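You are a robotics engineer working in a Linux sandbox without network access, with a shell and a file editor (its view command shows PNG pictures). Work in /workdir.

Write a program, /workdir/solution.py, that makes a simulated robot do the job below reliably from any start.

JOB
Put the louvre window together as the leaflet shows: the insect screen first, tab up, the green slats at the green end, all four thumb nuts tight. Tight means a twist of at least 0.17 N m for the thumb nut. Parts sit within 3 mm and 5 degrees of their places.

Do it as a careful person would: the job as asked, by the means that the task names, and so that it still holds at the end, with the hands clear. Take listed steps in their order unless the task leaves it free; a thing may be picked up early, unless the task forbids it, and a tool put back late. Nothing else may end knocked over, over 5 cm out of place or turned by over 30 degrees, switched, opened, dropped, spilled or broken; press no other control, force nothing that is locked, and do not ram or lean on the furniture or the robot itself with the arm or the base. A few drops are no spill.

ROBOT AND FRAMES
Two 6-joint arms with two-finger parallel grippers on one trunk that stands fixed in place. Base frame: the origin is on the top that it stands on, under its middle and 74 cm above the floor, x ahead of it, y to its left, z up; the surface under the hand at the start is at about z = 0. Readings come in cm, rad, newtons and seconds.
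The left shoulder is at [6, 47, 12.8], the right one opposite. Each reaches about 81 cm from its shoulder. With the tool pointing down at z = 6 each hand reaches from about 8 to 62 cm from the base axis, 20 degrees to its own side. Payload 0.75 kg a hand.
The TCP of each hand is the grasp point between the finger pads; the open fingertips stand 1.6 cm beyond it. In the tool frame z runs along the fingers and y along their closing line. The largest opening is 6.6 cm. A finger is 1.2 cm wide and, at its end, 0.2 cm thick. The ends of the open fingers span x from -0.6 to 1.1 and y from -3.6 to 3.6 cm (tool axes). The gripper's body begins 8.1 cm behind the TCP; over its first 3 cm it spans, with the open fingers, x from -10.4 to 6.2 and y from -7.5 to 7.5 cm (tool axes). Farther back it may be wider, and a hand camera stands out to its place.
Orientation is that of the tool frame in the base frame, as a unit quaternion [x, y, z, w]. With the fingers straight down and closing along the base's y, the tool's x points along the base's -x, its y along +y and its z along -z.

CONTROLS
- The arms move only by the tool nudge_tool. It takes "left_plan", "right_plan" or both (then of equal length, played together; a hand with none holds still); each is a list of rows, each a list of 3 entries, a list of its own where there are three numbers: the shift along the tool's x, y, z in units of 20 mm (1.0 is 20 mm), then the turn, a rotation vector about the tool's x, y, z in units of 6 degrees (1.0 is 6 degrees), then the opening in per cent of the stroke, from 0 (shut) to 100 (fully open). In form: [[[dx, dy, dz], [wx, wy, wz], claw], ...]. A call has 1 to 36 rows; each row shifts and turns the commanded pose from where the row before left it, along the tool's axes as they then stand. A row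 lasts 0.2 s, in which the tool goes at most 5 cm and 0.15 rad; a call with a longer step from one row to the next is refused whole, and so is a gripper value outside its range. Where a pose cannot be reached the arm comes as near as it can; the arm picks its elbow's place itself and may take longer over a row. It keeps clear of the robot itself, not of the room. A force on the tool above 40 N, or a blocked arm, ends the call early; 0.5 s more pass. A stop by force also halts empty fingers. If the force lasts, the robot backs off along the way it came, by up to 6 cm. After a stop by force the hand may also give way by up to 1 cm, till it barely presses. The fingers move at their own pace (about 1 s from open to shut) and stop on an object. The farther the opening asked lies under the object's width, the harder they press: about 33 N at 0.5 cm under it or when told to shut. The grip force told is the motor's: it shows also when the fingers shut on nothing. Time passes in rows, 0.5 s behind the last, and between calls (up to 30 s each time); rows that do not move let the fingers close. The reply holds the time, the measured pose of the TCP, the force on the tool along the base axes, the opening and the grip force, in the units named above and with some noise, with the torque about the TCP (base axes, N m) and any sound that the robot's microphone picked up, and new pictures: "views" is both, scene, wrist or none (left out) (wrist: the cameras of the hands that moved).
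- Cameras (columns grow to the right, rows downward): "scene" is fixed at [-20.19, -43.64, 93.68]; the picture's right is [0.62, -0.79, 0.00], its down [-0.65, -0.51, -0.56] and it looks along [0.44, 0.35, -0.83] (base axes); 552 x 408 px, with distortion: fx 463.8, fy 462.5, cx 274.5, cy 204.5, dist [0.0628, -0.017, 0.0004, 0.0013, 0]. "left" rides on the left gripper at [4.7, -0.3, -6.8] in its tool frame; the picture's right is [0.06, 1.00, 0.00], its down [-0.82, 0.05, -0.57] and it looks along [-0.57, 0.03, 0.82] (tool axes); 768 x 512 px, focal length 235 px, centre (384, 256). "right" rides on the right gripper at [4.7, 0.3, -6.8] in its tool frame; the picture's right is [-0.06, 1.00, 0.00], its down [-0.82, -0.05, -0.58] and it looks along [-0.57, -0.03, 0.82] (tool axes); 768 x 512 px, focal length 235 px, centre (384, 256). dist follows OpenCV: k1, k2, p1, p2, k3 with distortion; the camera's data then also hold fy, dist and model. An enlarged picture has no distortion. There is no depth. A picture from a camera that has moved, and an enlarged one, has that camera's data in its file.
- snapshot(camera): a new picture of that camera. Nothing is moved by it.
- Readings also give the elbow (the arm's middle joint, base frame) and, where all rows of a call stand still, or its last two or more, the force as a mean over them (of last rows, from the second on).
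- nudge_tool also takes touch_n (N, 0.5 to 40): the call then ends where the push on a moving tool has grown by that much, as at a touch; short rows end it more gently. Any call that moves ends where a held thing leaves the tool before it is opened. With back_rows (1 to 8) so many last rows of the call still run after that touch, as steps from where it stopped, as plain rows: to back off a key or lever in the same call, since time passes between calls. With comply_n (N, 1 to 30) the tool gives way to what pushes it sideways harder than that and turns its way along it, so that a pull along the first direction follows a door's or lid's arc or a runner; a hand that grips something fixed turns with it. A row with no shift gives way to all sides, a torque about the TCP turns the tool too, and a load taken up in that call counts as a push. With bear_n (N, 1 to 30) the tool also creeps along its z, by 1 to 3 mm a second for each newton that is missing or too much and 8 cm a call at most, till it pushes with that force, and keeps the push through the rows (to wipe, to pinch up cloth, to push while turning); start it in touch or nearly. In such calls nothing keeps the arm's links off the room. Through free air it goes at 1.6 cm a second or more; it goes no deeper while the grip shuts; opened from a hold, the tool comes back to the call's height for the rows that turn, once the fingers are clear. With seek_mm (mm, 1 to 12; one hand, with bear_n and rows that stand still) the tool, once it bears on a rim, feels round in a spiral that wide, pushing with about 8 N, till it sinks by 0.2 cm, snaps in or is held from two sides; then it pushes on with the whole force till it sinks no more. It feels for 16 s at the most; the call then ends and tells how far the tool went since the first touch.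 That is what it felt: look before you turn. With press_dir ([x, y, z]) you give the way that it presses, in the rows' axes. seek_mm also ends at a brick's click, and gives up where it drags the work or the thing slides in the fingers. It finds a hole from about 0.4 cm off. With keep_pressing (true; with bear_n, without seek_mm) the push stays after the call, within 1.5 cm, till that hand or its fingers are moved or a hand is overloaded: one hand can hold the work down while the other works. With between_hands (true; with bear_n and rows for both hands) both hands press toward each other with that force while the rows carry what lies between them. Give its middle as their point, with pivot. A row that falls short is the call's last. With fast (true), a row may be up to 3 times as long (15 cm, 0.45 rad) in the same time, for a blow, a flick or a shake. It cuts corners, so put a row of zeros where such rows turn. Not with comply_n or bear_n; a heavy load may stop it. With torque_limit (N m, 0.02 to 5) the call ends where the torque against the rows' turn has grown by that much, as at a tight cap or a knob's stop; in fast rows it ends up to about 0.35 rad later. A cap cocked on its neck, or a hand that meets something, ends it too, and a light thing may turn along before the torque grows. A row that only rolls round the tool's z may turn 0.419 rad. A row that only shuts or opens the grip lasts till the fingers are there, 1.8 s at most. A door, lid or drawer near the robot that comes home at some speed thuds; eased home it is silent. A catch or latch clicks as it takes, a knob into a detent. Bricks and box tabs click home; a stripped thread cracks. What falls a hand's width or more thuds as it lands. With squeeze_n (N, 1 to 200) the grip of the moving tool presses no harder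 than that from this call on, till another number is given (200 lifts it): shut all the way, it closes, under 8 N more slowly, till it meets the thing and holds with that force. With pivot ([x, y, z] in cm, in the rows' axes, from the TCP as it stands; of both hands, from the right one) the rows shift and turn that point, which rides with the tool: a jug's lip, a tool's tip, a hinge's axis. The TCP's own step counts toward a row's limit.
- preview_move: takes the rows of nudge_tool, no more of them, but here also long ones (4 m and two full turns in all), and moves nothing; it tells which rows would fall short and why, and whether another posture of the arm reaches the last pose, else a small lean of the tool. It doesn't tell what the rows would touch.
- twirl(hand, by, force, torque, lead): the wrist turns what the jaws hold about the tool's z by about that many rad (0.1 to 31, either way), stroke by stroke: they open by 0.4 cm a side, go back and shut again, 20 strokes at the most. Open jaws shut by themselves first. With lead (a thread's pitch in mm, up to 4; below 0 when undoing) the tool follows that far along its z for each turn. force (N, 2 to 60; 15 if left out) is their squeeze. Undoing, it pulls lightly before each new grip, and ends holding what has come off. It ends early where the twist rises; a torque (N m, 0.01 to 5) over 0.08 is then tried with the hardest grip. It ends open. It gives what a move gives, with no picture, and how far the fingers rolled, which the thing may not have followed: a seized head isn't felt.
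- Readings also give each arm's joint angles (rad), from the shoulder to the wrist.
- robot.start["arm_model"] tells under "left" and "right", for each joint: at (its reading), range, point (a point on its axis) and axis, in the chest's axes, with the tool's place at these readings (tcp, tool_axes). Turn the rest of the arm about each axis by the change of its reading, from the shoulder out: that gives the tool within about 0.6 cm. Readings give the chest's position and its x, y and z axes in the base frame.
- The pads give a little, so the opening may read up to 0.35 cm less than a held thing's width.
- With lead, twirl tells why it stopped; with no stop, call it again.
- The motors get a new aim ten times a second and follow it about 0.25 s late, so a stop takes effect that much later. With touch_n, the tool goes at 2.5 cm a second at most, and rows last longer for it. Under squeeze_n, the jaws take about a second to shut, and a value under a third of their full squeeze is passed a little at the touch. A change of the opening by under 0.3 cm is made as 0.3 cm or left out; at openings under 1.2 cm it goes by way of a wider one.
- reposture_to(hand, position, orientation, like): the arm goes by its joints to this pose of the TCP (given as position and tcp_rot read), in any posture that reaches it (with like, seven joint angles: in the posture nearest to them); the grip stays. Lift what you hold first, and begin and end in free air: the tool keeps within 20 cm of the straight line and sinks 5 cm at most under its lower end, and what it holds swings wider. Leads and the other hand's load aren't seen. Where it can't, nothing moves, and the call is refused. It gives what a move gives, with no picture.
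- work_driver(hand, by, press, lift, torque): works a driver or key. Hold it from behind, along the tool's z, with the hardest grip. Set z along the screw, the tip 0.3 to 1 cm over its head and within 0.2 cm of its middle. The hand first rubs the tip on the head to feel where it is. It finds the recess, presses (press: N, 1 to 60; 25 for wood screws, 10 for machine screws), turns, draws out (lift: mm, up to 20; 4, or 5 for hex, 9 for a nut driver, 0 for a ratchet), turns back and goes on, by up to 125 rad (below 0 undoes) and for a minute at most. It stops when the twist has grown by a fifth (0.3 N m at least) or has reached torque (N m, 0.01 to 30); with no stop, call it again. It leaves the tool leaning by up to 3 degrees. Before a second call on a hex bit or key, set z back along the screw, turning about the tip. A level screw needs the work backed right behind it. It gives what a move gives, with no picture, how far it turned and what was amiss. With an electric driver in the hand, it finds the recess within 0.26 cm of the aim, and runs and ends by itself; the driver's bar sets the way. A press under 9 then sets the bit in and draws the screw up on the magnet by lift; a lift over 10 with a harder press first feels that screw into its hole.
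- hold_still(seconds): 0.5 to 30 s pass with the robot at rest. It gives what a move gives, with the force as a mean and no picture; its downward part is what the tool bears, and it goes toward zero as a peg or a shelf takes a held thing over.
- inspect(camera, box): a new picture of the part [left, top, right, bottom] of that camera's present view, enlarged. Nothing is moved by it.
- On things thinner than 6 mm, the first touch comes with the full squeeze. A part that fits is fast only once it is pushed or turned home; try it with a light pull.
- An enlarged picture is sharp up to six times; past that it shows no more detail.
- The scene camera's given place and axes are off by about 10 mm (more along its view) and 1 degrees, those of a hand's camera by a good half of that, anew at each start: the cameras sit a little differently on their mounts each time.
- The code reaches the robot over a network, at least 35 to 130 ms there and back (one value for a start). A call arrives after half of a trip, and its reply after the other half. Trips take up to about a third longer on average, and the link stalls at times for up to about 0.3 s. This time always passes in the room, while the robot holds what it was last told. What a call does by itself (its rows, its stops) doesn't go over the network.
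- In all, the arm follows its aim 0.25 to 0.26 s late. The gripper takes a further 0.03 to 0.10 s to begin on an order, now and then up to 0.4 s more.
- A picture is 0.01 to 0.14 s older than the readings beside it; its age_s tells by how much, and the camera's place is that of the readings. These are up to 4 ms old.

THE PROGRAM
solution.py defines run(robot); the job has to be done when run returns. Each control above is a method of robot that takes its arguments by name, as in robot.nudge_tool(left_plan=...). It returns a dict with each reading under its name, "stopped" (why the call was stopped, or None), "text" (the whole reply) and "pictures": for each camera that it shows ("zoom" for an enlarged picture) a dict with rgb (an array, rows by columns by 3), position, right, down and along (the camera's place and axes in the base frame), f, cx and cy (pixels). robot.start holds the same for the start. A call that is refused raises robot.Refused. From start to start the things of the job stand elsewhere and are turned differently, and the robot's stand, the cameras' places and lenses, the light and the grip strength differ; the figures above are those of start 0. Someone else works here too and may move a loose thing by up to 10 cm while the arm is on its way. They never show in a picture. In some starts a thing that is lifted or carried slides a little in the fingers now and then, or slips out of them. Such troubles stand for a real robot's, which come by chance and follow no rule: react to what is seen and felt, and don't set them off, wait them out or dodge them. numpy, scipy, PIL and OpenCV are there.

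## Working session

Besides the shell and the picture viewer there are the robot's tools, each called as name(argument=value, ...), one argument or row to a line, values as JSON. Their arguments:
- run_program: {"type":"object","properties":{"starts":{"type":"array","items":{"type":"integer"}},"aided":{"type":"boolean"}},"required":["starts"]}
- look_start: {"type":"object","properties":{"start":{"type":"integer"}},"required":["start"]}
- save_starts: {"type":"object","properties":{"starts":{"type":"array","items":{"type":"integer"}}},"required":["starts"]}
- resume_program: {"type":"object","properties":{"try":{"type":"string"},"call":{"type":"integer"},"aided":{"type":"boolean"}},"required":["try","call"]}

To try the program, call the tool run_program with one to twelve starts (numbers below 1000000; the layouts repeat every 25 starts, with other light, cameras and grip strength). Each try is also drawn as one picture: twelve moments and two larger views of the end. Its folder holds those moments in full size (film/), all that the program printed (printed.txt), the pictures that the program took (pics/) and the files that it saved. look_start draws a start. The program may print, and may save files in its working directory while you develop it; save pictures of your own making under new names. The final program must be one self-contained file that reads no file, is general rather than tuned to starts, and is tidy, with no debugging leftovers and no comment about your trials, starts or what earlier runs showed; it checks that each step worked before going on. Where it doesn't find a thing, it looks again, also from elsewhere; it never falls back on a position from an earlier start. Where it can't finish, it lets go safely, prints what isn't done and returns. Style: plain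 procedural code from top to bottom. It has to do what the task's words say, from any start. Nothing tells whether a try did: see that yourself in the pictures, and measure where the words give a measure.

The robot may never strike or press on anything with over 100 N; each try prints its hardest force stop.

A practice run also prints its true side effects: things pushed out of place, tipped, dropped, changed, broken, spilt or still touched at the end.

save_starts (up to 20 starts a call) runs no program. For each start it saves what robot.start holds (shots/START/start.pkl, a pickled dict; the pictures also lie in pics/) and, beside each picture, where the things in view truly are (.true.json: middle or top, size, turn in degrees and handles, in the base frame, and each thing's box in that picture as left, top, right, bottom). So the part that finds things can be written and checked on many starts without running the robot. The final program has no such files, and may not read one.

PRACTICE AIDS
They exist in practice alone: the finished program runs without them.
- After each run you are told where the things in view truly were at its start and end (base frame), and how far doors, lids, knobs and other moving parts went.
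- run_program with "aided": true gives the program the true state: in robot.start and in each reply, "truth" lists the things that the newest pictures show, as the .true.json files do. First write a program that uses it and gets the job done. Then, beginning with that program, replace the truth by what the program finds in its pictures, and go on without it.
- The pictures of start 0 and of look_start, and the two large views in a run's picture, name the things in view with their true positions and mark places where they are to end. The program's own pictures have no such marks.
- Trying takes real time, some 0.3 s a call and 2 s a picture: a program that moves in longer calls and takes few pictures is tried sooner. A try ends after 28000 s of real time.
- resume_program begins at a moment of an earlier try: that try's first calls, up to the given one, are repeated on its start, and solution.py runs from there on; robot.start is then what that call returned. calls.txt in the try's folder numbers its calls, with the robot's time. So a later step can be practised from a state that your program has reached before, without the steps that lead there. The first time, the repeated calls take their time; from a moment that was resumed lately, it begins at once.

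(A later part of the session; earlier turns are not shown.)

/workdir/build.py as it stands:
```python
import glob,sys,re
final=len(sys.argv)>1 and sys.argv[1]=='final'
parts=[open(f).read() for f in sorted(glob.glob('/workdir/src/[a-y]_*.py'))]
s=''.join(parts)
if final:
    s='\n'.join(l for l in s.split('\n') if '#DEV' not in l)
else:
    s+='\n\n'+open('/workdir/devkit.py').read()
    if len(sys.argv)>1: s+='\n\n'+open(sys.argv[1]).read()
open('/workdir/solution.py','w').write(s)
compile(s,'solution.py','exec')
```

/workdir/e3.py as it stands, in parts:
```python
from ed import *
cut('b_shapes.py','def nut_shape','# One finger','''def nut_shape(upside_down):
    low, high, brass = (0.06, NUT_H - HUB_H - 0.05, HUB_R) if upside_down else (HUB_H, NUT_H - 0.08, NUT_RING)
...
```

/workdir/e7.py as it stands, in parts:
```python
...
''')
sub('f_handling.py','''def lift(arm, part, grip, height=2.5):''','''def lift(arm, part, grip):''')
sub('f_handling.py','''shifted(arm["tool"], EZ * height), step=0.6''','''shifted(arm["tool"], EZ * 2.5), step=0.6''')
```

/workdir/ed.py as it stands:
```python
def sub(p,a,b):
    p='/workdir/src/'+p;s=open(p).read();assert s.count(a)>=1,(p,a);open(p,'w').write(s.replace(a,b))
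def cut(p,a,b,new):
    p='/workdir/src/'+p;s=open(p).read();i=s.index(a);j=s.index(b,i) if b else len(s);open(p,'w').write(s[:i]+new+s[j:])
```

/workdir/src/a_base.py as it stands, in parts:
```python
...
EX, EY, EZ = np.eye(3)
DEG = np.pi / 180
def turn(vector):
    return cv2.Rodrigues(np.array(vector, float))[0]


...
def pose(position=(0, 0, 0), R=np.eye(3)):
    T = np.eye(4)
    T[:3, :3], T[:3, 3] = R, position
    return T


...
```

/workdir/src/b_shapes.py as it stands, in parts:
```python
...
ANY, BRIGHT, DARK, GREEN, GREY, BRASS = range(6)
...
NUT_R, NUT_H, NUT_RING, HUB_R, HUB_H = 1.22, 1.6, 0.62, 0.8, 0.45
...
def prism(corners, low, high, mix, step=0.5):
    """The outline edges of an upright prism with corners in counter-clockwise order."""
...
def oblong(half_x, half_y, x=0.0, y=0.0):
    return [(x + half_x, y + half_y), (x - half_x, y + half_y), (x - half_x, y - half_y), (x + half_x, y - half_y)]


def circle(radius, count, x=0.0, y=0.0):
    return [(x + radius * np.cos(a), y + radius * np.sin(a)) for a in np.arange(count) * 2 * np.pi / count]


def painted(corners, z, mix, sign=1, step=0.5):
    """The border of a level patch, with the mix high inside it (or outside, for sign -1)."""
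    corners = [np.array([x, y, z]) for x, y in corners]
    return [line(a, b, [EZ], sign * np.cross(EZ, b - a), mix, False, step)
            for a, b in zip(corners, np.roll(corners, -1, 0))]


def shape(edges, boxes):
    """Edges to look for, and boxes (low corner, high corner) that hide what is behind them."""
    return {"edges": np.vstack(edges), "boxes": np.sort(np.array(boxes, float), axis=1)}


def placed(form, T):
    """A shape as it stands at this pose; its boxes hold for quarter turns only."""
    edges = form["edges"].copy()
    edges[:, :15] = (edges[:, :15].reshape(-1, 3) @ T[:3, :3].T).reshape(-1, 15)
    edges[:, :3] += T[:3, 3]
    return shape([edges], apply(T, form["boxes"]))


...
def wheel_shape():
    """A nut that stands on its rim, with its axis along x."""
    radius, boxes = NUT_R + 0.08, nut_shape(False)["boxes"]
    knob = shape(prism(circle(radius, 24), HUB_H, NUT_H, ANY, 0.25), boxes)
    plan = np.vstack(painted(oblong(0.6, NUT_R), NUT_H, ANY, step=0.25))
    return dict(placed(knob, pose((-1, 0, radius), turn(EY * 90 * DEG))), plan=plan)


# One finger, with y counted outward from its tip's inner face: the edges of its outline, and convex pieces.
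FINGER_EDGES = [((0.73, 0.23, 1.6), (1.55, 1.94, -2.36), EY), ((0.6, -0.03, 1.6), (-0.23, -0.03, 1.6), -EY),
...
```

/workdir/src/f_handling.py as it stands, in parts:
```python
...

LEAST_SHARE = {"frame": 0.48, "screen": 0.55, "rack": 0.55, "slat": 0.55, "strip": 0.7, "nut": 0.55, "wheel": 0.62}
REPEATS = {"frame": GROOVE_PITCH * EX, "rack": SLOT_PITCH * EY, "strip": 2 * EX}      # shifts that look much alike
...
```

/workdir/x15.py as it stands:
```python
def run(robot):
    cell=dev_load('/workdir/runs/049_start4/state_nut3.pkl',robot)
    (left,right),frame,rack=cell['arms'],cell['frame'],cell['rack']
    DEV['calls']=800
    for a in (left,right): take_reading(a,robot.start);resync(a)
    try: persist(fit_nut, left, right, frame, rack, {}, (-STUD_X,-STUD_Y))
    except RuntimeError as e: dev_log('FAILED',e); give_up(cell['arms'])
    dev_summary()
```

View /workdir/v/a.png

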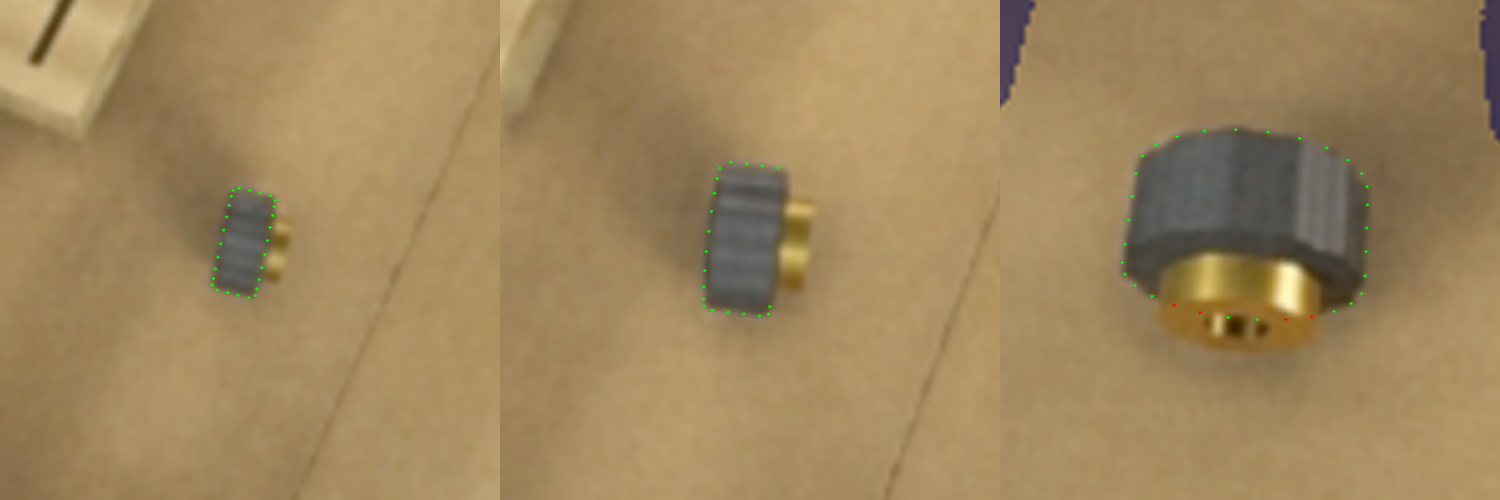

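```bash
cd /workdir; python3 - <<'E'
from ed import *
cut('b_shapes.py','    radius, boxes = NUT_R + 0.08','# One finger','''    knob = shape(prism(circle(NUT_R, 24), -0.53, 0.53, ANY, 0.25), [[(-0.85, -0.85, -0.53), (0.85, 0.85, 0.53)]])
    plan = np.vstack(painted(oblong(0.6, NUT_R), NUT_H, ANY, step=0.25))
    return dict(placed(knob, pose(EZ * (NUT_R + 0.05), turn(EY * 90 * DEG))), plan=plan)


''')
sub('f_handling.py','"wheel": 0.62','"wheel": 0.65')
E
python3 build.py x15.py
```

```text
(no output)
```

resume_program(
  try="049_start4",
  call=800,
  aided=true,
)

```text
start 4: the program ran to its end; ended at 1867 s after 179 calls; force stops 0; side effects: none; picture: runs/053_start4/film.png
truly, at the start (base frame, cm): louvre frame middle [31.8, -4.4, 4.4], turned -90.0 degrees; insect screen middle [35.0, -25.2, 1.0], turned -90.0 degrees; white slat middle [20.4, 20.0, 3.3], turned -85.0 degrees; white slat middle [28.7, 20.7, 3.3], turned -85.0 degrees; white slat middle [32.9, 21.1, 3.3], turned -85.0 degrees; white slat middle [41.3, 21.9, 3.3], turned -85.0 degrees; green slat middle [24.6, 20.3, 3.3], turned -85.0 degrees; green slat middle [37.1, 21.5, 3.3], turned -85.0 degrees; cover strip middle [35.5, -41.0, 1.6], turned -106.0 degrees; cover strip middle [33.8, -47.0, 1.6], turned -106.0 degrees; thumb nut middle [11.2, 29.4, 0.8], turned -10.0 degrees; thumb nut middle [18.6, 38.1, 0.8], turned 109.0 degrees; thumb nut middle [34.0, 37.1, 0.8], turned -100.0 degrees; thumb nut middle [42.9, 41.0, 0.8], turned 62.0 degrees; slat board middle [30.8, 20.9, 0.9], turned -85.0 degrees; leaflet middle [61.6, -11.3, 13.3], turned -98.0 degrees
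truly, at the end (base frame, cm): louvre frame middle [24.9, -6.0, 4.4], turned 178.0 degrees; insect screen middle [25.1, -6.2, 1.5], turned 178.0 degrees; white slat middle [24.8, -7.9, 4.8], turned -2.0 degrees; white slat middle [25.0, -4.0, 4.8], turned -2.0 degrees; white slat middle [25.0, -0.1, 4.8], turned -2.0 degrees; white slat middle [25.1, 3.8, 4.8], turned -2.0 degrees; green slat middle [24.6, -15.7, 4.8], turned -2.0 degrees; green slat middle [24.8, -11.8, 4.8], turned -2.0 degrees; cover strip middle [34.5, -6.2, 7.6], turned -2.0 degrees; cover strip middle [15.4, -5.6, 7.6], turned -2.0 degrees; thumb nut middle [15.7, 4.3, 8.8], turned -112.0 degrees; thumb nut middle [34.1, -16.3, 8.8], turned 74.0 degrees; thumb nut middle [34.7, 3.7, 8.8], turned 167.0 degrees; thumb nut middle [15.1, -15.7, 8.8], turned -44.0 degrees; strip rest middle [34.7, -44.0, 0.6], turned -106.0 degrees; slat board middle [30.8, 20.9, 0.9], turned -85.0 degrees
twists ['0.34'] entered 0 gripped 2 started 1 |  856 1634.7 NOTE to the board [12.30 30.05] 0.00 1
```

```bash
cd /workdir; python3 build.py x14.py
```

```text
(no output)
```

run_program(
  starts=[5,9,10,12],
  aided=true,
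)

```text
start 5: the program ran to its end; ended at 2091 s after 1068 calls; force stops 0; side effects: none; picture: runs/054_start5/film.png
truly, at the start (base frame, cm): louvre frame middle [34.3, -4.0, 4.4], turned -91.0 degrees; insect screen middle [35.0, -28.0, 1.0], turned -94.0 degrees; white slat middle [18.6, 20.0, 3.3], turned -92.0 degrees; white slat middle [27.0, 19.8, 3.3], turned -92.0 degrees; white slat middle [31.2, 19.6, 3.3], turned -92.0 degrees; white slat middle [39.6, 19.4, 3.3], turned -92.0 degrees; green slat middle [22.8, 19.9, 3.3], turned -92.0 degrees; green slat middle [35.4, 19.5, 3.3], turned -92.0 degrees; cover strip middle [30.9, -41.7, 1.6], turned -92.0 degrees; cover strip middle [30.7, -47.9, 1.6], turned -92.0 degrees; thumb nut middle [28.6, 41.2, 0.8], turned 173.0 degrees; thumb nut middle [24.9, 35.6, 0.8], turned -88.0 degrees; thumb nut middle [35.7, 40.0, 0.8], turned -74.0 degrees; thumb nut middle [35.7, 33.9, 0.8], turned -4.0 degrees; slat board middle [29.1, 19.7, 0.9], turned -92.0 degrees; leaflet middle [61.7, -10.4, 13.3], turned -92.0 degrees
truly, at the end (base frame, cm): louvre frame middle [25.0, -6.6, 4.4], turned 179.0 degrees; insect screen middle [25.1, -6.7, 1.5], turned 179.0 degrees; white slat middle [25.0, -8.5, 4.8], turned -1.0 degrees; white slat middle [25.0, -4.6, 4.8], turned -1.0 degrees; white slat middle [25.1, -0.7, 4.8], turned -1.0 degrees; white slat middle [25.1, 3.2, 4.8], turned -1.0 degrees; green slat middle [24.8, -16.3, 4.8], turned -1.0 degrees; green slat middle [24.9, -12.4, 4.8], turned -1.0 degrees; cover strip middle [15.4, -6.4, 7.6], turned -1.0 degrees; cover strip middle [34.4, -6.6, 7.6], turned -1.0 degrees; thumb nut middle [15.3, -16.5, 8.8], turned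 78.0 degrees; thumb nut middle [34.3, -16.7, 8.8], turned -80.0 degrees; thumb nut middle [15.6, 3.5, 8.8], turned -44.0 degrees; thumb nut middle [34.6, 3.3, 8.8], turned -99.0 degrees; strip rest middle [30.8, -44.8, 0.6], turned -92.0 degrees; corroded impeller middle [26.0, 48.0, 1.2], turned -70.0 degrees
The louvre window is together.
  62 DROP screen [35 -28 12] ((34.80 -28 1) -93 0 (0 1.90))
 278 DROP strip [28 -31 15] ((30 -31.40 0.40) -94 0 (0 0.80))
 333 retry the strip was not found
 361 DROP strip [28 -31 7] ((29.70 -31.30 0.40) -94 0 (0 0.80))
 435 DROP nut [36 34 7] ((35.50 33.90 0.80) -10 0 (0 1.60))
 548 DROP nut [36 40 11] ((28.60 41.20 0.80) 173 0 (0 1.60))
 672 DROP nut [24 36 9] ((27.50 36 1.30) -30 90 (-0.40 2.90))
 736 to the board [27.41 36.35] 0 1
 900 to the board [34.55 31.74] 0 1
 936 DROP nut [29 20 9] ((28.70 19.70 2.60) 138 180 (1.80 3.40))
 960 to the board [28.67 19.67] 0 2

start 9: the program ran to its end; ended at 1729 s after 846 calls; force stops 0; side effects: none; picture: runs/054_start9/film.png
truly, at the start (base frame, cm): louvre frame middle [36.6, -3.6, 4.4], turned -93.0 degrees; insect screen middle [38.8, -25.4, 1.0], turned -89.0 degrees; white slat middle [26.3, 21.8, 3.3], turned -95.0 degrees; white slat middle [34.7, 21.1, 3.3], turned -95.0 degrees; white slat middle [38.8, 20.8, 3.3], turned -95.0 degrees; white slat middle [47.2, 20.1, 3.3], turned -95.0 degrees; green slat middle [30.5, 21.5, 3.3], turned -95.0 degrees; green slat middle [43.0, 20.5, 3.3], turned -95.0 degrees; cover strip middle [36.3, -39.8, 1.6], turned -79.0 degrees; cover strip middle [37.5, -45.9, 1.6], turned -79.0 degrees; thumb nut middle [17.4, 26.0, 0.8], turned -122.0 degrees; thumb nut middle [19.9, 32.0, 0.8], turned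 -101.0 degrees; thumb nut middle [22.7, 38.6, 0.8], turned -128.0 degrees; thumb nut middle [33.9, 38.1, 0.8], turned 160.0 degrees; slat board middle [36.7, 21.0, 0.9], turned -95.0 degrees; leaflet middle [66.3, -13.4, 13.3], turned -85.0 degrees
truly, at the end (base frame, cm): louvre frame middle [23.7, -5.9, 4.4], turned 180.0 degrees; insect screen middle [23.8, -6.0, 1.5], turned 180.0 degrees; white slat middle [23.7, -7.8, 4.8], turned 0.0 degrees; white slat middle [23.7, -3.9, 4.8], turned 0.0 degrees; white slat middle [23.8, 0.0, 4.8], turned 0.0 degrees; white slat middle [23.7, 3.9, 4.8], turned 0.0 degrees; green slat middle [23.7, -15.6, 4.8], turned 0.0 degrees; green slat middle [23.7, -11.7, 4.8], turned 0.0 degrees; cover strip middle [14.2, -5.7, 7.6], turned 0.0 degrees; cover strip middle [33.3, -5.8, 7.6], turned 0.0 degrees; thumb nut middle [14.3, 4.2, 8.8], turned -167.0 degrees; thumb nut middle [33.2, -15.9, 8.8], turned -163.0 degrees; thumb nut middle [14.2, -15.8, 8.8], turned 146.0 degrees; thumb nut middle [33.3, 4.1, 8.8], turned 50.0 degrees; corroded impeller middle [26.0, 48.0, 1.2], turned -70.0 degrees; strip rest middle [36.9, -42.8, 0.6], turned -79.0 degrees
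The louvre window is together.
  62 DROP screen [39 -25 12] ((38.10 -25.70 1) -89 0 (0 1.90))
 290 DROP strip [35 -40 8] ((36.80 -39.80 1.60) -78 0 (1.20 2))
 348 DROP strip [36 -40 9] ((37 -40.10 1.60) -82 0 (1.20 2))
 510 DROP nut [23 39 9] ((22.80 38.90 0.80) -138 0 (0 1.60))

start 10: the program ran to its end; ended at 2010 s after 1009 calls; force stops 5, the hardest at 49 N; side effects: none; picture: runs/054_start10/film.png
truly, at the start (base frame, cm): louvre frame middle [31.0, -7.7, 4.4], turned -85.0 degrees; insect screen middle [35.7, -30.5, 1.0], turned -85.0 degrees; white slat middle [21.2, 16.1, 3.3], turned -90.0 degrees; white slat middle [29.6, 16.1, 3.3], turned -90.0 degrees; white slat middle [33.8, 16.1, 3.3], turned -90.0 degrees; white slat middle [42.2, 16.1, 3.3], turned -90.0 degrees; green slat middle [25.4, 16.1, 3.3], turned -90.0 degrees; green slat middle [38.0, 16.1, 3.3], turned -90.0 degrees; cover strip middle [32.6, -46.5, 1.6], turned -88.0 degrees; cover strip middle [32.8, -52.6, 1.6], turned -88.0 degrees; thumb nut middle [5.2, 13.9, 0.8], turned 167.0 degrees; thumb nut middle [30.2, 35.4, 0.8], turned -99.0 degrees; thumb nut middle [24.5, 32.5, 0.8], turned -52.0 degrees; thumb nut middle [52.1, 18.8, 0.8], turned -121.0 degrees; slat board middle [31.7, 16.1, 0.9], turned -90.0 degrees; leaflet middle [64.9, -20.9, 13.3], turned -96.0 degrees
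truly, at the end (base frame, cm): louvre frame middle [24.3, -8.6, 4.4], turned -171.0 degrees; insect screen middle [24.4, -8.6, 1.5], turned -171.0 degrees; white slat middle [24.5, -10.5, 4.8], turned 9.0 degrees; white slat middle [24.0, -6.6, 4.8], turned 9.0 degrees; white slat middle [23.4, -2.8, 4.8], turned 9.0 degrees; white slat middle [22.7, 1.1, 4.8], turned 9.0 degrees; green slat middle [25.8, -18.2, 4.8], turned 9.0 degrees; green slat middle [25.1, -14.3, 4.8], turned 9.0 degrees; cover strip middle [14.9, -10.0, 7.6], turned 9.0 degrees; cover strip middle [33.7, -7.0, 7.6], turned 9.0 degrees; thumb nut middle [13.7, 5.7, 0.8], turned 160.0 degrees; thumb nut middle [32.1, 2.8, 8.8], turned -178.0 degrees; thumb nut middle [16.5, -19.9, 8.8], turned -112.0 degrees; cover nut middle [27.7, 57.3, 16.7], turned -90.0 degrees; corroded impeller middle [26.0, 43.0, 1.2], turned -70.0 degrees; pump cover middle [24.0, 62.0, 16.6], turned -90.0 degrees
Stopped, as the left hand was stopped on its way. Not done: the thumb nuts.
  62 DROP screen [36 -31 8] ((35.50 -30.90 1) -86 0 (0 1.90))
 121 retry the frame could not be turned
 145 retry the frame could not be turned
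 332 DROP strip [29 -36 15] ((30.50 -35.90 0.40) -89 0 (0 0.80))
 386 retry the strip was not found
 413 DROP strip [28 -36 11] ((29.40 -35.40 0.40) -90 0 (0 0.80))
 563 DROP nut [24 33 12] ((24 33.20 0.80) -53 0 (0 1.60))
 712 DROP nut [51 19 10] ((51.80 24.80 0.80) 104 180 (0 1.60))
 737 to the board [52.10 24.77] 0 2
 902 DROP nut [14 5 15] ((13.70 5.70 0.80) 160 0 (0 1.60))
 921 STOP left stopped in row 7 (left hand): the force on the tool passed its limit at 47 N (the readings are fro
 922 retry the left hand was stopped on its way
 941 STOP left stopped in row 7 (left hand): the force on the tool passed its limit at 49 N (the readings are fro
 942 retry the left hand was stopped on its way
 962 STOP left stopped in row 7 (left hand): the force on the tool passed its limit at 47 N (the readings are fro
 963 retry the left hand was stopped on its way
 982 STOP left stopped in row 7 (left hand): the force on the tool passed its limit at 48 N (the readings are fro
 983 retry the left hand was stopped on its way
1003 STOP left stopped in row 8 (left hand): the force on the tool passed its limit at 48 N (the readings are fro
1004 retry the left hand was stopped on its way
1004 FAILED the left hand was stopped on its way

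start 12: the program ran to its end; ended at 1987 s after 1010 calls; force stops 1, the hardest at 42 N; side effects: none; picture: runs/054_start12/film.png
truly, at the start (base frame, cm): louvre frame middle [31.9, -2.1, 4.4], turned -94.0 degrees; insect screen middle [30.6, -25.1, 1.0], turned -90.0 degrees; white slat middle [20.6, 21.4, 3.3], turned -86.0 degrees; white slat middle [29.0, 21.9, 3.3], turned -86.0 degrees; white slat middle [33.1, 22.2, 3.3], turned -86.0 degrees; white slat middle [41.5, 22.8, 3.3], turned -86.0 degrees; green slat middle [24.8, 21.7, 3.3], turned -86.0 degrees; green slat middle [37.3, 22.5, 3.3], turned -86.0 degrees; cover strip middle [36.3, -39.9, 1.6], turned -81.0 degrees; cover strip middle [37.2, -46.0, 1.6], turned -81.0 degrees; thumb nut middle [12.3, 33.6, 0.8], turned -148.0 degrees; thumb nut middle [21.9, 38.0, 0.8], turned -72.0 degrees; thumb nut middle [36.0, 37.1, 0.8], turned -112.0 degrees; thumb nut middle [48.8, 23.7, 0.8], turned 146.0 degrees; slat board middle [31.1, 22.1, 0.9], turned -86.0 degrees; leaflet middle [65.4, -13.7, 13.3], turned -102.0 degrees
truly, at the end (base frame, cm): louvre frame middle [25.2, -4.2, 4.4], turned -173.0 degrees; insect screen middle [25.3, -4.1, 1.5], turned -173.0 degrees; white slat middle [25.4, -6.1, 4.8], turned 7.0 degrees; white slat middle [24.9, -2.2, 4.8], turned 7.0 degrees; white slat middle [24.4, 1.7, 4.8], turned 7.0 degrees; white slat middle [24.0, 5.5, 4.8], turned 7.0 degrees; green slat middle [26.3, -13.8, 4.8], turned 7.0 degrees; green slat middle [25.8, -10.0, 4.8], turned 7.0 degrees; cover strip middle [15.7, -5.3, 7.6], turned 7.0 degrees; cover strip middle [34.5, -3.0, 7.6], turned 7.0 degrees; thumb nut middle [14.5, 4.6, 8.8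], turned 53.0 degrees; thumb nut middle [16.9, -15.3, 8.8], turned -147.0 degrees; thumb nut middle [33.4, 6.9, 8.8], turned 46.0 degrees; thumb nut middle [35.8, -13.0, 8.8], turned 76.0 degrees; corroded impeller middle [26.0, 48.0, 1.2], turned -70.0 degrees; strip rest middle [36.8, -42.9, 0.6], turned -81.0 degrees
The louvre window is together.
  63 DROP screen [27 -14 15] ((27.30 -18.10 5.20) -91 34 (0 10.40))
 135 STOP left stopped in row 6 (left hand): the held thing left the tool; the commanded pose is now the measured
 136 lost slat [24.19 24.44 14.94] from [24.49 21.77 0.45]
 136 retry the slat slipped out of the fingers
 158 STOP left stopped in row 5 (left hand): the force on the tool passed its limit at 42 N (the readings are fro
 159 retry the left hand was stopped on its way
 340 slid slat [-0.18 0.03 -1.26] [0.01 3.51 0.13]
 366 DROP strip [34 -40 7] ((36.20 -39.90 1.60) -82 0 (1.20 2))
 423 DROP strip [31 -29 15] ((32.90 -29.30 0.40) -82 0 (0 0.80))
 482 DROP nut [36 37 7] ((38.70 41.50 0.80) 66 180 (0 1.60))
 507 to the board [38.56 41.65] 0 2
 637 DROP nut [22 38 7] ((20.90 37.60 0.80) -79 0 (0 1.60))
 872 DROP nut [12 33 9] ((16.30 34.80 0.80) -1 180 (0 1.60))
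 896 to the board [16.15 35.01] -6.05 2
```

```bash
cd /workdir; grep -h "turned" runs/048_*/log.txt runs/049_*/log.txt runs/054_*/log.txt | cut -c1-120; sed -n '/SAVED screen/,/SAVED slat0/p' runs/054_start10/log.txt | cut -c1-200; echo; sed -n '/^ 13[0-9]/,/^ 20[0-9]/p' runs/054_start12/log.txt | grep -v "  locate\|settle" | cut -c1-220
```

```text
  97  203.6 turned [25.41 -3.04] -102.29 goal [25.00 -4.00]
  97  203.6 NOTE retry the frame could not be turned
 123  250.6 turned [25.12 -4.53] -93.90 goal [25.00 -4.00]
  93  201.3 turned [24.92 -5.10] -90.32 goal [25.00 -4.00]
  92  197.2 turned [24.79 -6.06] -92.78 goal [25.00 -4.88]
  92  202.2 turned [24.90 -11.25] -91.10 goal [25.00 -10.35]
  92  196.8 turned [25.08 -5.35] -87.89 goal [25.00 -4.97]
  92  200.1 turned [24.95 -8.10] -85.21 goal [25.00 -8.01]
  92  200.6 turned [25.11 -6.66] -92.20 goal [25.00 -5.43]
  93  207.8 turned [24.99 -6.13] -85.54 goal [25.00 -5.35]
  93  197.4 turned [24.95 -5.24] -90.59 goal [25.00 -4.00]
  93  196.9 turned [25.33 -7.21] -93.05 goal [25.00 -6.51]
  92  203.8 turned [24.92 -5.72] -90.29 goal [25.00 -4.68]
  94  203.9 turned [24.84 -6.44] -90.93 goal [25.00 -5.43]
 152  315.9 turned [25.26 -8.66] -80.46 goal [25.00 -8.82]
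 152  315.9 NOTE retry the frame could not be turned
 177  359.4 turned [25.12 -8.28] -83.54 goal [25.00 -8.82]
 124  260.1 turned [24.85 -3.53] -81.13 goal [25.00 -4.00]
 124  260.1 NOTE retry the frame could not be turned
 150  306.4 turned [24.97 -3.24] -83.97 goal [25.00 -4.00]
 144  289.9 turned [25.55 -5.61] -102.02 goal [25.00 -6.30]
 144  289.9 NOTE retry the frame could not be turned
 170  333.9 turned [25.16 -6.88] -94.04 goal [25.00 -6.30]
 125  257.6 turned [25.19 -6.15] -89.39 goal [25.00 -4.99]
 122  256.9 turned [25.04 -6.19] -90.54 goal [25.00 -5.40]
 146  312.6 turned [25.22 -4.99] -87.58 goal [25.00 -4.42]
 121  258.6 turned [25.02 -8.41] -78.99 goal [25.00 -8.89]
 121  258.6 NOTE retry the frame could not be turned
 145  303.2 turned [25.04 -8.14] -81.59 goal [25.00 -8.89]
 145  303.2 NOTE retry the frame could not be turned
 168  345.6 turned [25.08 -8.09] -82.21 goal [25.00 -8.89]
 125  261.4 turned [25.17 -3.89] -83.58 goal [25.00 -4.00]
 121  255.4 turned [25.07 -6.46] -90.80 goal [25.00 -5.38]
 123  267.1 turned [24.97 -5.65] -90.56 goal [25.00 -4.41]
 106  224.3 SAVED screen
 109  231.8 spot frame 127.05 ((0.80 235 [31.19 -7.80] 4.70) (0.80 235 [31.05 -7.78] 4.90) (0.80 235 [31.14 -7.80] 4.78))
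 110  235.1   settle [0.04 0.03 0.08] [0.95 -0.19 3.26 0.24 -5.04 -1.63]
 112  236.7 spot frame 89.65 ((0.75 163 [31.12 -7.77] 4.91))
 112  236.7 gripped frame [-0.06 0.02 0.06]
 113  238.2   width 3.00
 121  258.6 spot frame 278.30 ((0.63 507 [25.02 -8.41] -78.99) (0.50 488 [24.23 -4.48] -79.03) (0.50 488 [24.23 -4.50] -79.02))
 121  258.6 turned [25.02 -8.41] -78.99 goal [25.00 -8.89]
 121  258.6 NOTE retry the frame could not be turned
 128  270.6 spot frame 276.10 ((0.63 501 [25.07 -8.40] -79.05) (0.63 501 [25.06 -8.40] -79.03) (0.49 484 [24.26 -4.49] -79.07))
 133  282.8 spot frame 129.25 ((0.78 238 [24.82 -8.31] -79.18) (0.78 238 [24.83 -8.22] -79.05) (0.78 238 [24.85 -8.26] -79.09))
 134  286.2   settle [0.10 0.09 0.04] [1.67 -3.62 6.74 -1.45 -3.92 2.70]
 135  288.8   settle [0.05 0.02 0.00] [-0.20 -0.45 0.67 2.63 -2.69 -1.08]
 137  290.5 spot frame 90.20 ((0.75 163 [24.81 -8.24] -78.95))
 137  290.5 gripped frame [-0.06 -0.03 -0.01]
 138  292.0   width 3.00
 145  303.2 spot frame 278.85 ((0.61 505 [25.04 -8.14] -81.59) (0.61 506 [25.01 -8.05] -81.47) (0.48 480 [24.39 -4.05] -81.58))
 145  303.2 turned [25.04 -8.14] -81.59 goal [25.00 -8.89]
 145  303.2 NOTE retry the frame could not be turned
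 152  315.3 spot frame 272.25 ((0.61 498 [25.07 -8.07] -81.53) (0.61 498 [25.06 -8.07] -81.51) (0.47 476 [24.41 -4.04] -81.61))
 157  327.6 spot frame 129.80 ((0.78 238 [24.88 -7.96] -81.77) (0.78 238 [24.89 -7.90] -81.70) (0.78 238 [24.90 -7.81] -81.58))
 158  330.9   settle [0.09 0.01 0.05] [-2.55 0.61 0.62 3.08 1.86 -0.71]
 160  332.8 spot frame 89.65 ((0.73 164 [24.86 -7.85] -81.55))
 160  332.8 gripped frame [0.16 -0.01 0.03]
 161  334.3   width 2.97
 168  345.6 spot frame 277.75 ((0.61 506 [25.08 -8.09] -82.21) (0.60 506 [25.07 -8.00] -82.10) (0.45 510 [24.46 -3.95] -82.19))
 168  345.6 turned [25.08 -8.09] -82.21 goal [25.00 -8.89]
 170  350.6 SAVED slat0

 130  273.5 spot rack 135.30 ((0.88 244 [30.82 22.23] -85.97) (0.88 244 [30.82 22.23] -85.99) (0.85 168 [30.63 24.94] -85.99))
 133  278.3 spot rack 69.30 ((0.76 128 [30.81 22.19] -86.13))
 133  278.3 gripped rack [0.05 0.02 -0.07]
 134  279.7   width 0.22
 135  281.5 STOP left stopped in row 6 (left hand): the held thing left the tool; the commanded pose is now the measured one
 136  283.2 NOTE lost slat [24.19 24.44 14.94] from [24.49 21.77 0.45]
 136  283.2 NOTE retry the slat slipped out of the fingers
 144  297.6 spot frame 265.10 ((0.76 483 [25.15 -3.84] -83.43) (0.76 483 [25.14 -3.82] -83.40) (0.54 488 [25.53 -7.66] -83.44))
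 149  307.8 spot rack 187.00 ((0.73 343 [30.90 22.27] -86.13) (0.73 343 [30.91 22.24] -86.05) (0.73 343 [30.90 22.26] -86.11))
 155  318.1   tint (-0.34 -0.33)
 155  318.1   tint (-0.34 -0.33)
 155  318.1   tint (-0.34 -0.33)
 155  318.1   tint (-0.34 -0.33)
 155  318.1   tint (-0.34 -0.33)
 155  318.1   tint (-0.35 -0.33)
 155  318.1   tint (-0.34 -0.33)
 155  318.1   tint (-0.34 -0.33)
 155  318.1   tint (-0.34 -0.33)
 155  318.1 NOTE located slat (0.94 147) [26.61 22.77 3.40] [31.59 -28.74 -82.40]
 155  318.1 left slat [11.28 36.31 23.69]
 158  327.0 spot slat 51.15 ((0.90 81 [26.64 22.69] -85.83))
 158  327.0 STOP left stopped in row 5 (left hand): the force on the tool passed its limit at 42 N (the readings are from after the stop); the commanded pose is now the measured one
 159  328.5 NOTE retry the left hand was stopped on its way
 167  344.5 spot frame 264.00 ((0.75 480 [25.15 -3.83] -83.48) (0.75 480 [25.13 -3.81] -83.45) (0.53 489 [25.53 -7.65] -83.50))
 172  354.7 spot rack 188.65 ((0.71 343 [30.83 22.22] -86.01) (0.71 344 [30.80 22.27] -86.09) (0.71 344 [30.81 22.25] -86.06))
 178  365.0   tint (-0.34 -0.33)
 178  365.0   tint (-0.34 -0.33)
 178  365.0   tint (-0.34 -0.33)
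 178  365.0   tint (-0.35 -0.33)
 178  365.0   tint (-0.35 -0.33)
 178  365.0   tint (-0.35 -0.33)
 178  365.0   tint (-0.35 -0.33)
 178  365.0   tint (-0.35 -0.33)
 178  365.0   tint (-0.35 -0.33)
 178  365.0   tint (-0.34 -0.33)
 178  365.0 NOTE located slat (0.94 147) [26.41 22.75 3.66] [-107.73 100.44 -35.05]
 178  365.0 left slat [15.59 33.86 26.26]
 184  380.8   squeeze 5.33 [-0.09 -0.01 0.10] (-4.50 1.70 3.20) 0.10
 185  381.9   squeeze 4.75 [-0.20 -0.06 0.05] (-7.40 3.00 5.80) 0.60
 186  383.3   squeeze 4.14 [-0.03 -0.06 0.08] (-5.10 2.90 2.80) 0.10
 187  384.5   squeeze 3.67 [-0.06 -0.01 0.08] (-4.60 2.90 3.50) 0.70
 188  385.6   squeeze 3.10 [-0.14 -0.04 0.06] (-5.90 2.30 2.80) 0.80
 189  387.0   squeeze 2.56 [-0.14 -0.04 0.07] (-5.70 2.80 3.20) 0.80
 190  388.4   squeeze 1.98 [-0.15 -0.05 0.07] (-4.30 2.20 2.70) 1.10
 191  389.7   squeeze 1.40 [-0.13 -0.11 0.06] (-4.80 2.90 3.40) 1.00
 194  394.7   width 0.22
```

```bash
cd /workdir; sed -n '/^ 278/,/^ 361/p' runs/054_start5/log.txt | grep -v "settle" | awk '!/  locate \(0.[0-4]/' | cut -c1-200; ls runs/054_start5/o | grep loc.jpg
```

```text
 278  563.9 NOTE DROP strip [28.00 -31.00 15.00] ((30.00 -31.40 0.40) -94.00 0 (0.00 0.80))
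 278  563.9 NOTE retry dropped
 285  575.6 spot frame 250.25 ((0.75 454 [25.05 -6.39] -90.90) (0.75 454 [25.06 -6.39] -90.88) (0.62 474 [24.99 -10.29] -90.72))
 293  590.8   locate (0.93 328) [30.90 -47.88 1.21] [-1.58 0.04 -1.74] from [31.02 -48.46 0.00]
 293  590.8   tint (0.05 0.05)
 293  590.8   locate (0.87 274) [30.15 -31.25 0.04] [-14.03 0.60 -3.48] from [30.02 -31.21 0.00]
 293  590.8   tint (0.05 0.05)
 293  590.8   locate (0.75 273) [26.49 -31.07 0.13] [-14.65 0.47 -3.57] from [26.52 -31.21 0.00]
 293  590.8   tint (0.05 0.04)
 293  590.8   locate (0.93 328) [30.91 -47.87 1.23] [-1.37 0.07 -1.74] from [31.02 -47.96 1.20]
 293  590.8   tint (0.05 0.05)
 293  590.8   locate (0.87 274) [30.15 -31.27 0.09] [-14.18 0.63 -3.46] from [30.02 -31.46 1.20]
 293  590.8   tint (0.05 0.05)
 293  590.8   locate (0.75 278) [28.20 -31.32 0.42] [-15.70 0.26 -3.73] from [27.77 -31.46 1.20]
 293  590.8   tint (0.05 0.04)
 293  590.8   locate (0.93 328) [30.91 -47.84 1.29] [-0.87 0.16 -1.76] from [30.52 -46.71 4.00]
 293  590.8   tint (0.05 0.05)
 293  590.8   locate (0.92 328) [30.87 -47.81 1.39] [0.95 0.19 -1.76] from [28.52 -46.46 4.00]
 293  590.8   tint (0.05 0.05)
 293  590.8   locate (0.86 273) [30.15 -31.33 0.24] [-14.70 0.70 -3.43] from [29.77 -31.96 4.00]
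 293  590.8   tint (0.05 0.05)
 293  590.8   locate (0.93 328) [30.90 -47.86 1.21] [-1.54 0.05 -1.74] from [31.02 -47.71 0.00]
 293  590.8   tint (0.05 0.05)
 293  590.8   locate (0.87 274) [30.15 -31.25 0.04] [-14.04 0.60 -3.48] from [30.27 -31.21 0.00]
 293  590.8   tint (0.05 0.05)
 293  590.8   locate (0.75 302) [34.56 -47.98 1.21] [-3.20 0.15 -1.74] from [34.52 -47.46 0.00]
 293  590.8   tint (0.05 0.05)
 293  590.8   locate (0.93 328) [30.90 -47.86 1.23] [-1.36 0.07 -1.74] from [30.77 -47.71 1.20]
 293  590.8   tint (0.05 0.05)
 293  590.8   locate (0.87 274) [30.15 -31.29 0.10] [-14.26 0.64 -3.46] from [30.02 -32.21 1.20]
 293  590.8   tint (0.05 0.05)
 293  590.8   locate (0.70 334) [27.24 -47.74 1.32] [-0.67 -0.10 -1.72] from [27.27 -47.71 1.20]
 293  590.8   tint (0.05 0.05)
 293  590.8   locate (0.93 328) [30.92 -47.87 1.29] [-0.96 0.13 -1.76] from [31.02 -48.21 4.00]
 293  590.8   tint (0.05 0.05)
 293  590.8   locate (0.93 328) [30.88 -47.87 1.28] [-0.98 0.15 -1.76] from [28.77 -48.21 4.00]
 293  590.8   tint (0.05 0.05)
 293  590.8 NOTE located strip (0.93 328) [30.90 -47.86 1.21] [-1.54 0.05 -1.74]
 293  590.8 left strip [51.23 12.99 6.00]
 296  599.2 spot strip 76.45 ((0.91 140 [30.94 -47.97] -1.72))
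 299  603.8 spot strip 69.30 ((0.93 127 [30.85 -47.97] -1.75))
 299  603.8 gripped strip [-0.08 -0.01 -0.07]
 300  605.0   width 3.02
 306  619.6 relate strip ((0.72 724) (0.85 222)) off place [0.06 -0.21 3.29] [0.55 0.39 -0.00] grip [-2.17 -0.00 1.72] [-0.59 0.03 0.05] frame [24.93 -6.38 -0.01] [0.23 0.22 -90.90]
 311  629.2 relate strip ((0.66 581) (0.90 211)) off place [0.03 -0.01 0.60] [-0.33 -0.02 0.11] grip [-2.20 0.00 1.73] [0.07 -0.05 -0.04] frame [24.92 -6.37 -0.05] [0.25 0.36 -90.88]
 311  629.2 entered strip [1.00 1.01] (-2.10 -3.80 -1.60)
 316  635.7 relate strip ((0.74 688) (0.88 304)) off place [0.04 -0.00 0.08] [-0.63 -0.06 -0.08] grip [-2.15 0.19 8.07] [0.45 -0.28 0.07] frame [24.91 -6.39 -0.01] [-0.00 0.25 -90.77]
 316  635.7 left strip [0.04 0.02 0.09]
 318  641.0 SAVED strip-1
 321  648.5 spot strip 94.60 ((0.45 149 [30.55 -31.54] -3.58) (0.43 149 [29.38 -31.56] -3.71) (0.42 156 [30.47 -32.08] -3.71))
 324  653.0 spot strip 92.40 ((0.53 114 [29.39 -31.50] -3.70) (0.52 102 [28.10 -31.41] -3.80) (0.52 102 [27.84 -31.37] -3.77))
 327  657.5 spot strip 62.70 ((0.50 172 [30.33 -31.23] -3.03) (0.44 172 [29.16 -31.33] -3.79) (0.44 172 [29.37 -31.29] -3.89))
 330  661.7 spot strip 91.30 ((0.54 98 [30.19 -31.81] -2.23) (0.52 98 [30.17 -31.75] -2.12) (0.48 106 [30.18 -32.17] -4.10))
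 333  666.2 spot strip 94.60 ((0.45 154 [30.63 -31.95] -3.92) (0.40 147 [26.97 -31.67] -3.88) (0.39 146 [27.24 -31.72] -3.72))
 333  666.2 NOTE retry the strip was not found
 340  677.9 spot frame 197.45 ((0.75 360 [25.03 -6.36] -90.76) (0.75 360 [25.03 -6.36] -90.78) (0.65 381 [24.94 -10.28] -90.79))
 348  693.1   locate (0.85 274) [30.14 -31.29 0.05] [-14.25 0.46 -3.57] from [30.25 -31.64 0.00]
 348  693.1   tint (0.05 0.04)
 348  693.1   locate (0.73 275) [32.45 -31.57 0.32] [-15.54 0.44 -3.60] from [32.25 -31.64 0.00]
 348  693.1   tint (0.05 0.04)
 348  693.1   locate (0.65 278) [36.69 -31.84 0.34] [-15.62 0.39 -3.63] from [36.25 -31.64 0.00]
 348  693.1   tint (0.05 0.05)
 348  693.1   locate (0.85 274) [30.11 -31.30 0.10] [-14.36 0.47 -3.56] from [29.50 -31.64 1.20]
 348  693.1   tint (0.05 0.04)
 348  693.1   locate (0.72 281) [33.72 -31.61 0.26] [-15.30 0.53 -3.54] from [33.00 -31.89 1.20]
 348  693.1   tint (0.05 0.05)
 348  693.1   locate (0.66 278) [36.05 -31.82 0.38] [-15.76 0.45 -3.60] from [35.50 -31.89 1.20]
 348  693.1   tint (0.05 0.05)
 348  693.1   locate (0.67 269) [29.29 -31.73 1.25] [-17.42 0.35 -3.85] from [27.75 -32.14 4.00]
 348  693.1   tint (0.05 0.04)
 348  693.1   locate (0.73 275) [32.09 -31.69 0.67] [-16.66 0.49 -3.60] from [32.75 -32.14 4.00]
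 348  693.1   tint (0.05 0.04)
 348  693.1   locate (0.52 271) [36.62 -31.78 1.58] [42.73 -1.68 -3.41] from [36.50 -32.39 4.00]
 348  693.1   locate (0.85 274) [30.13 -31.28 0.05] [-14.24 0.44 -3.57] from [30.00 -31.14 0.00]
 348  693.1   tint (0.05 0.04)
 348  693.1   locate (0.85 274) [30.14 -31.27 0.05] [-14.20 0.46 -3.55] from [30.00 -30.39 0.00]
 348  693.1   tint (0.05 0.04)
 348  693.1   locate (0.85 274) [30.13 -31.30 0.05] [-14.28 0.39 -3.63] from [30.00 -32.14 0.00]
 348  693.1   tint (0.05 0.04)
 348  693.1   locate (0.85 274) [30.13 -31.31 0.10] [-14.38 0.49 -3.55] from [30.00 -32.14 1.20]
 348  693.1   tint (0.05 0.04)
 348  693.1   locate (0.85 274) [30.14 -31.30 0.09] [-14.34 0.53 -3.52] from [30.25 -31.39 1.20]
 348  693.1   tint (0.05 0.04)
 348  693.1   locate (0.85 274) [30.13 -31.32 0.10] [-14.42 0.45 -3.60] from [30.25 -32.89 1.20]
 348  693.1   tint (0.05 0.04)
 348  693.1 NOTE located strip (0.85 274) [30.13 -31.28 0.05] [-14.24 0.44 -3.57]
 348  693.1 left strip [34.16 24.93 7.20]
 351  702.9 spot strip 77.00 ((0.93 140 [30.22 -31.32] -3.68))
 355  710.0 spot strip 70.40 ((0.95 127 [30.12 -31.35] -3.66))
 355  710.0 gripped strip [-0.16 0.01 0.01]
 356  711.3   width 3.00
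 361  718.0 NOTE DROP strip [28.00 -31.00 7.00] ((29.70 -31.30 0.40) -94.00 0 (0.00 0.80))
0078_8loc.jpg
0293_2loc.jpg
0348_4loc.jpg
0377_8loc.jpg
```

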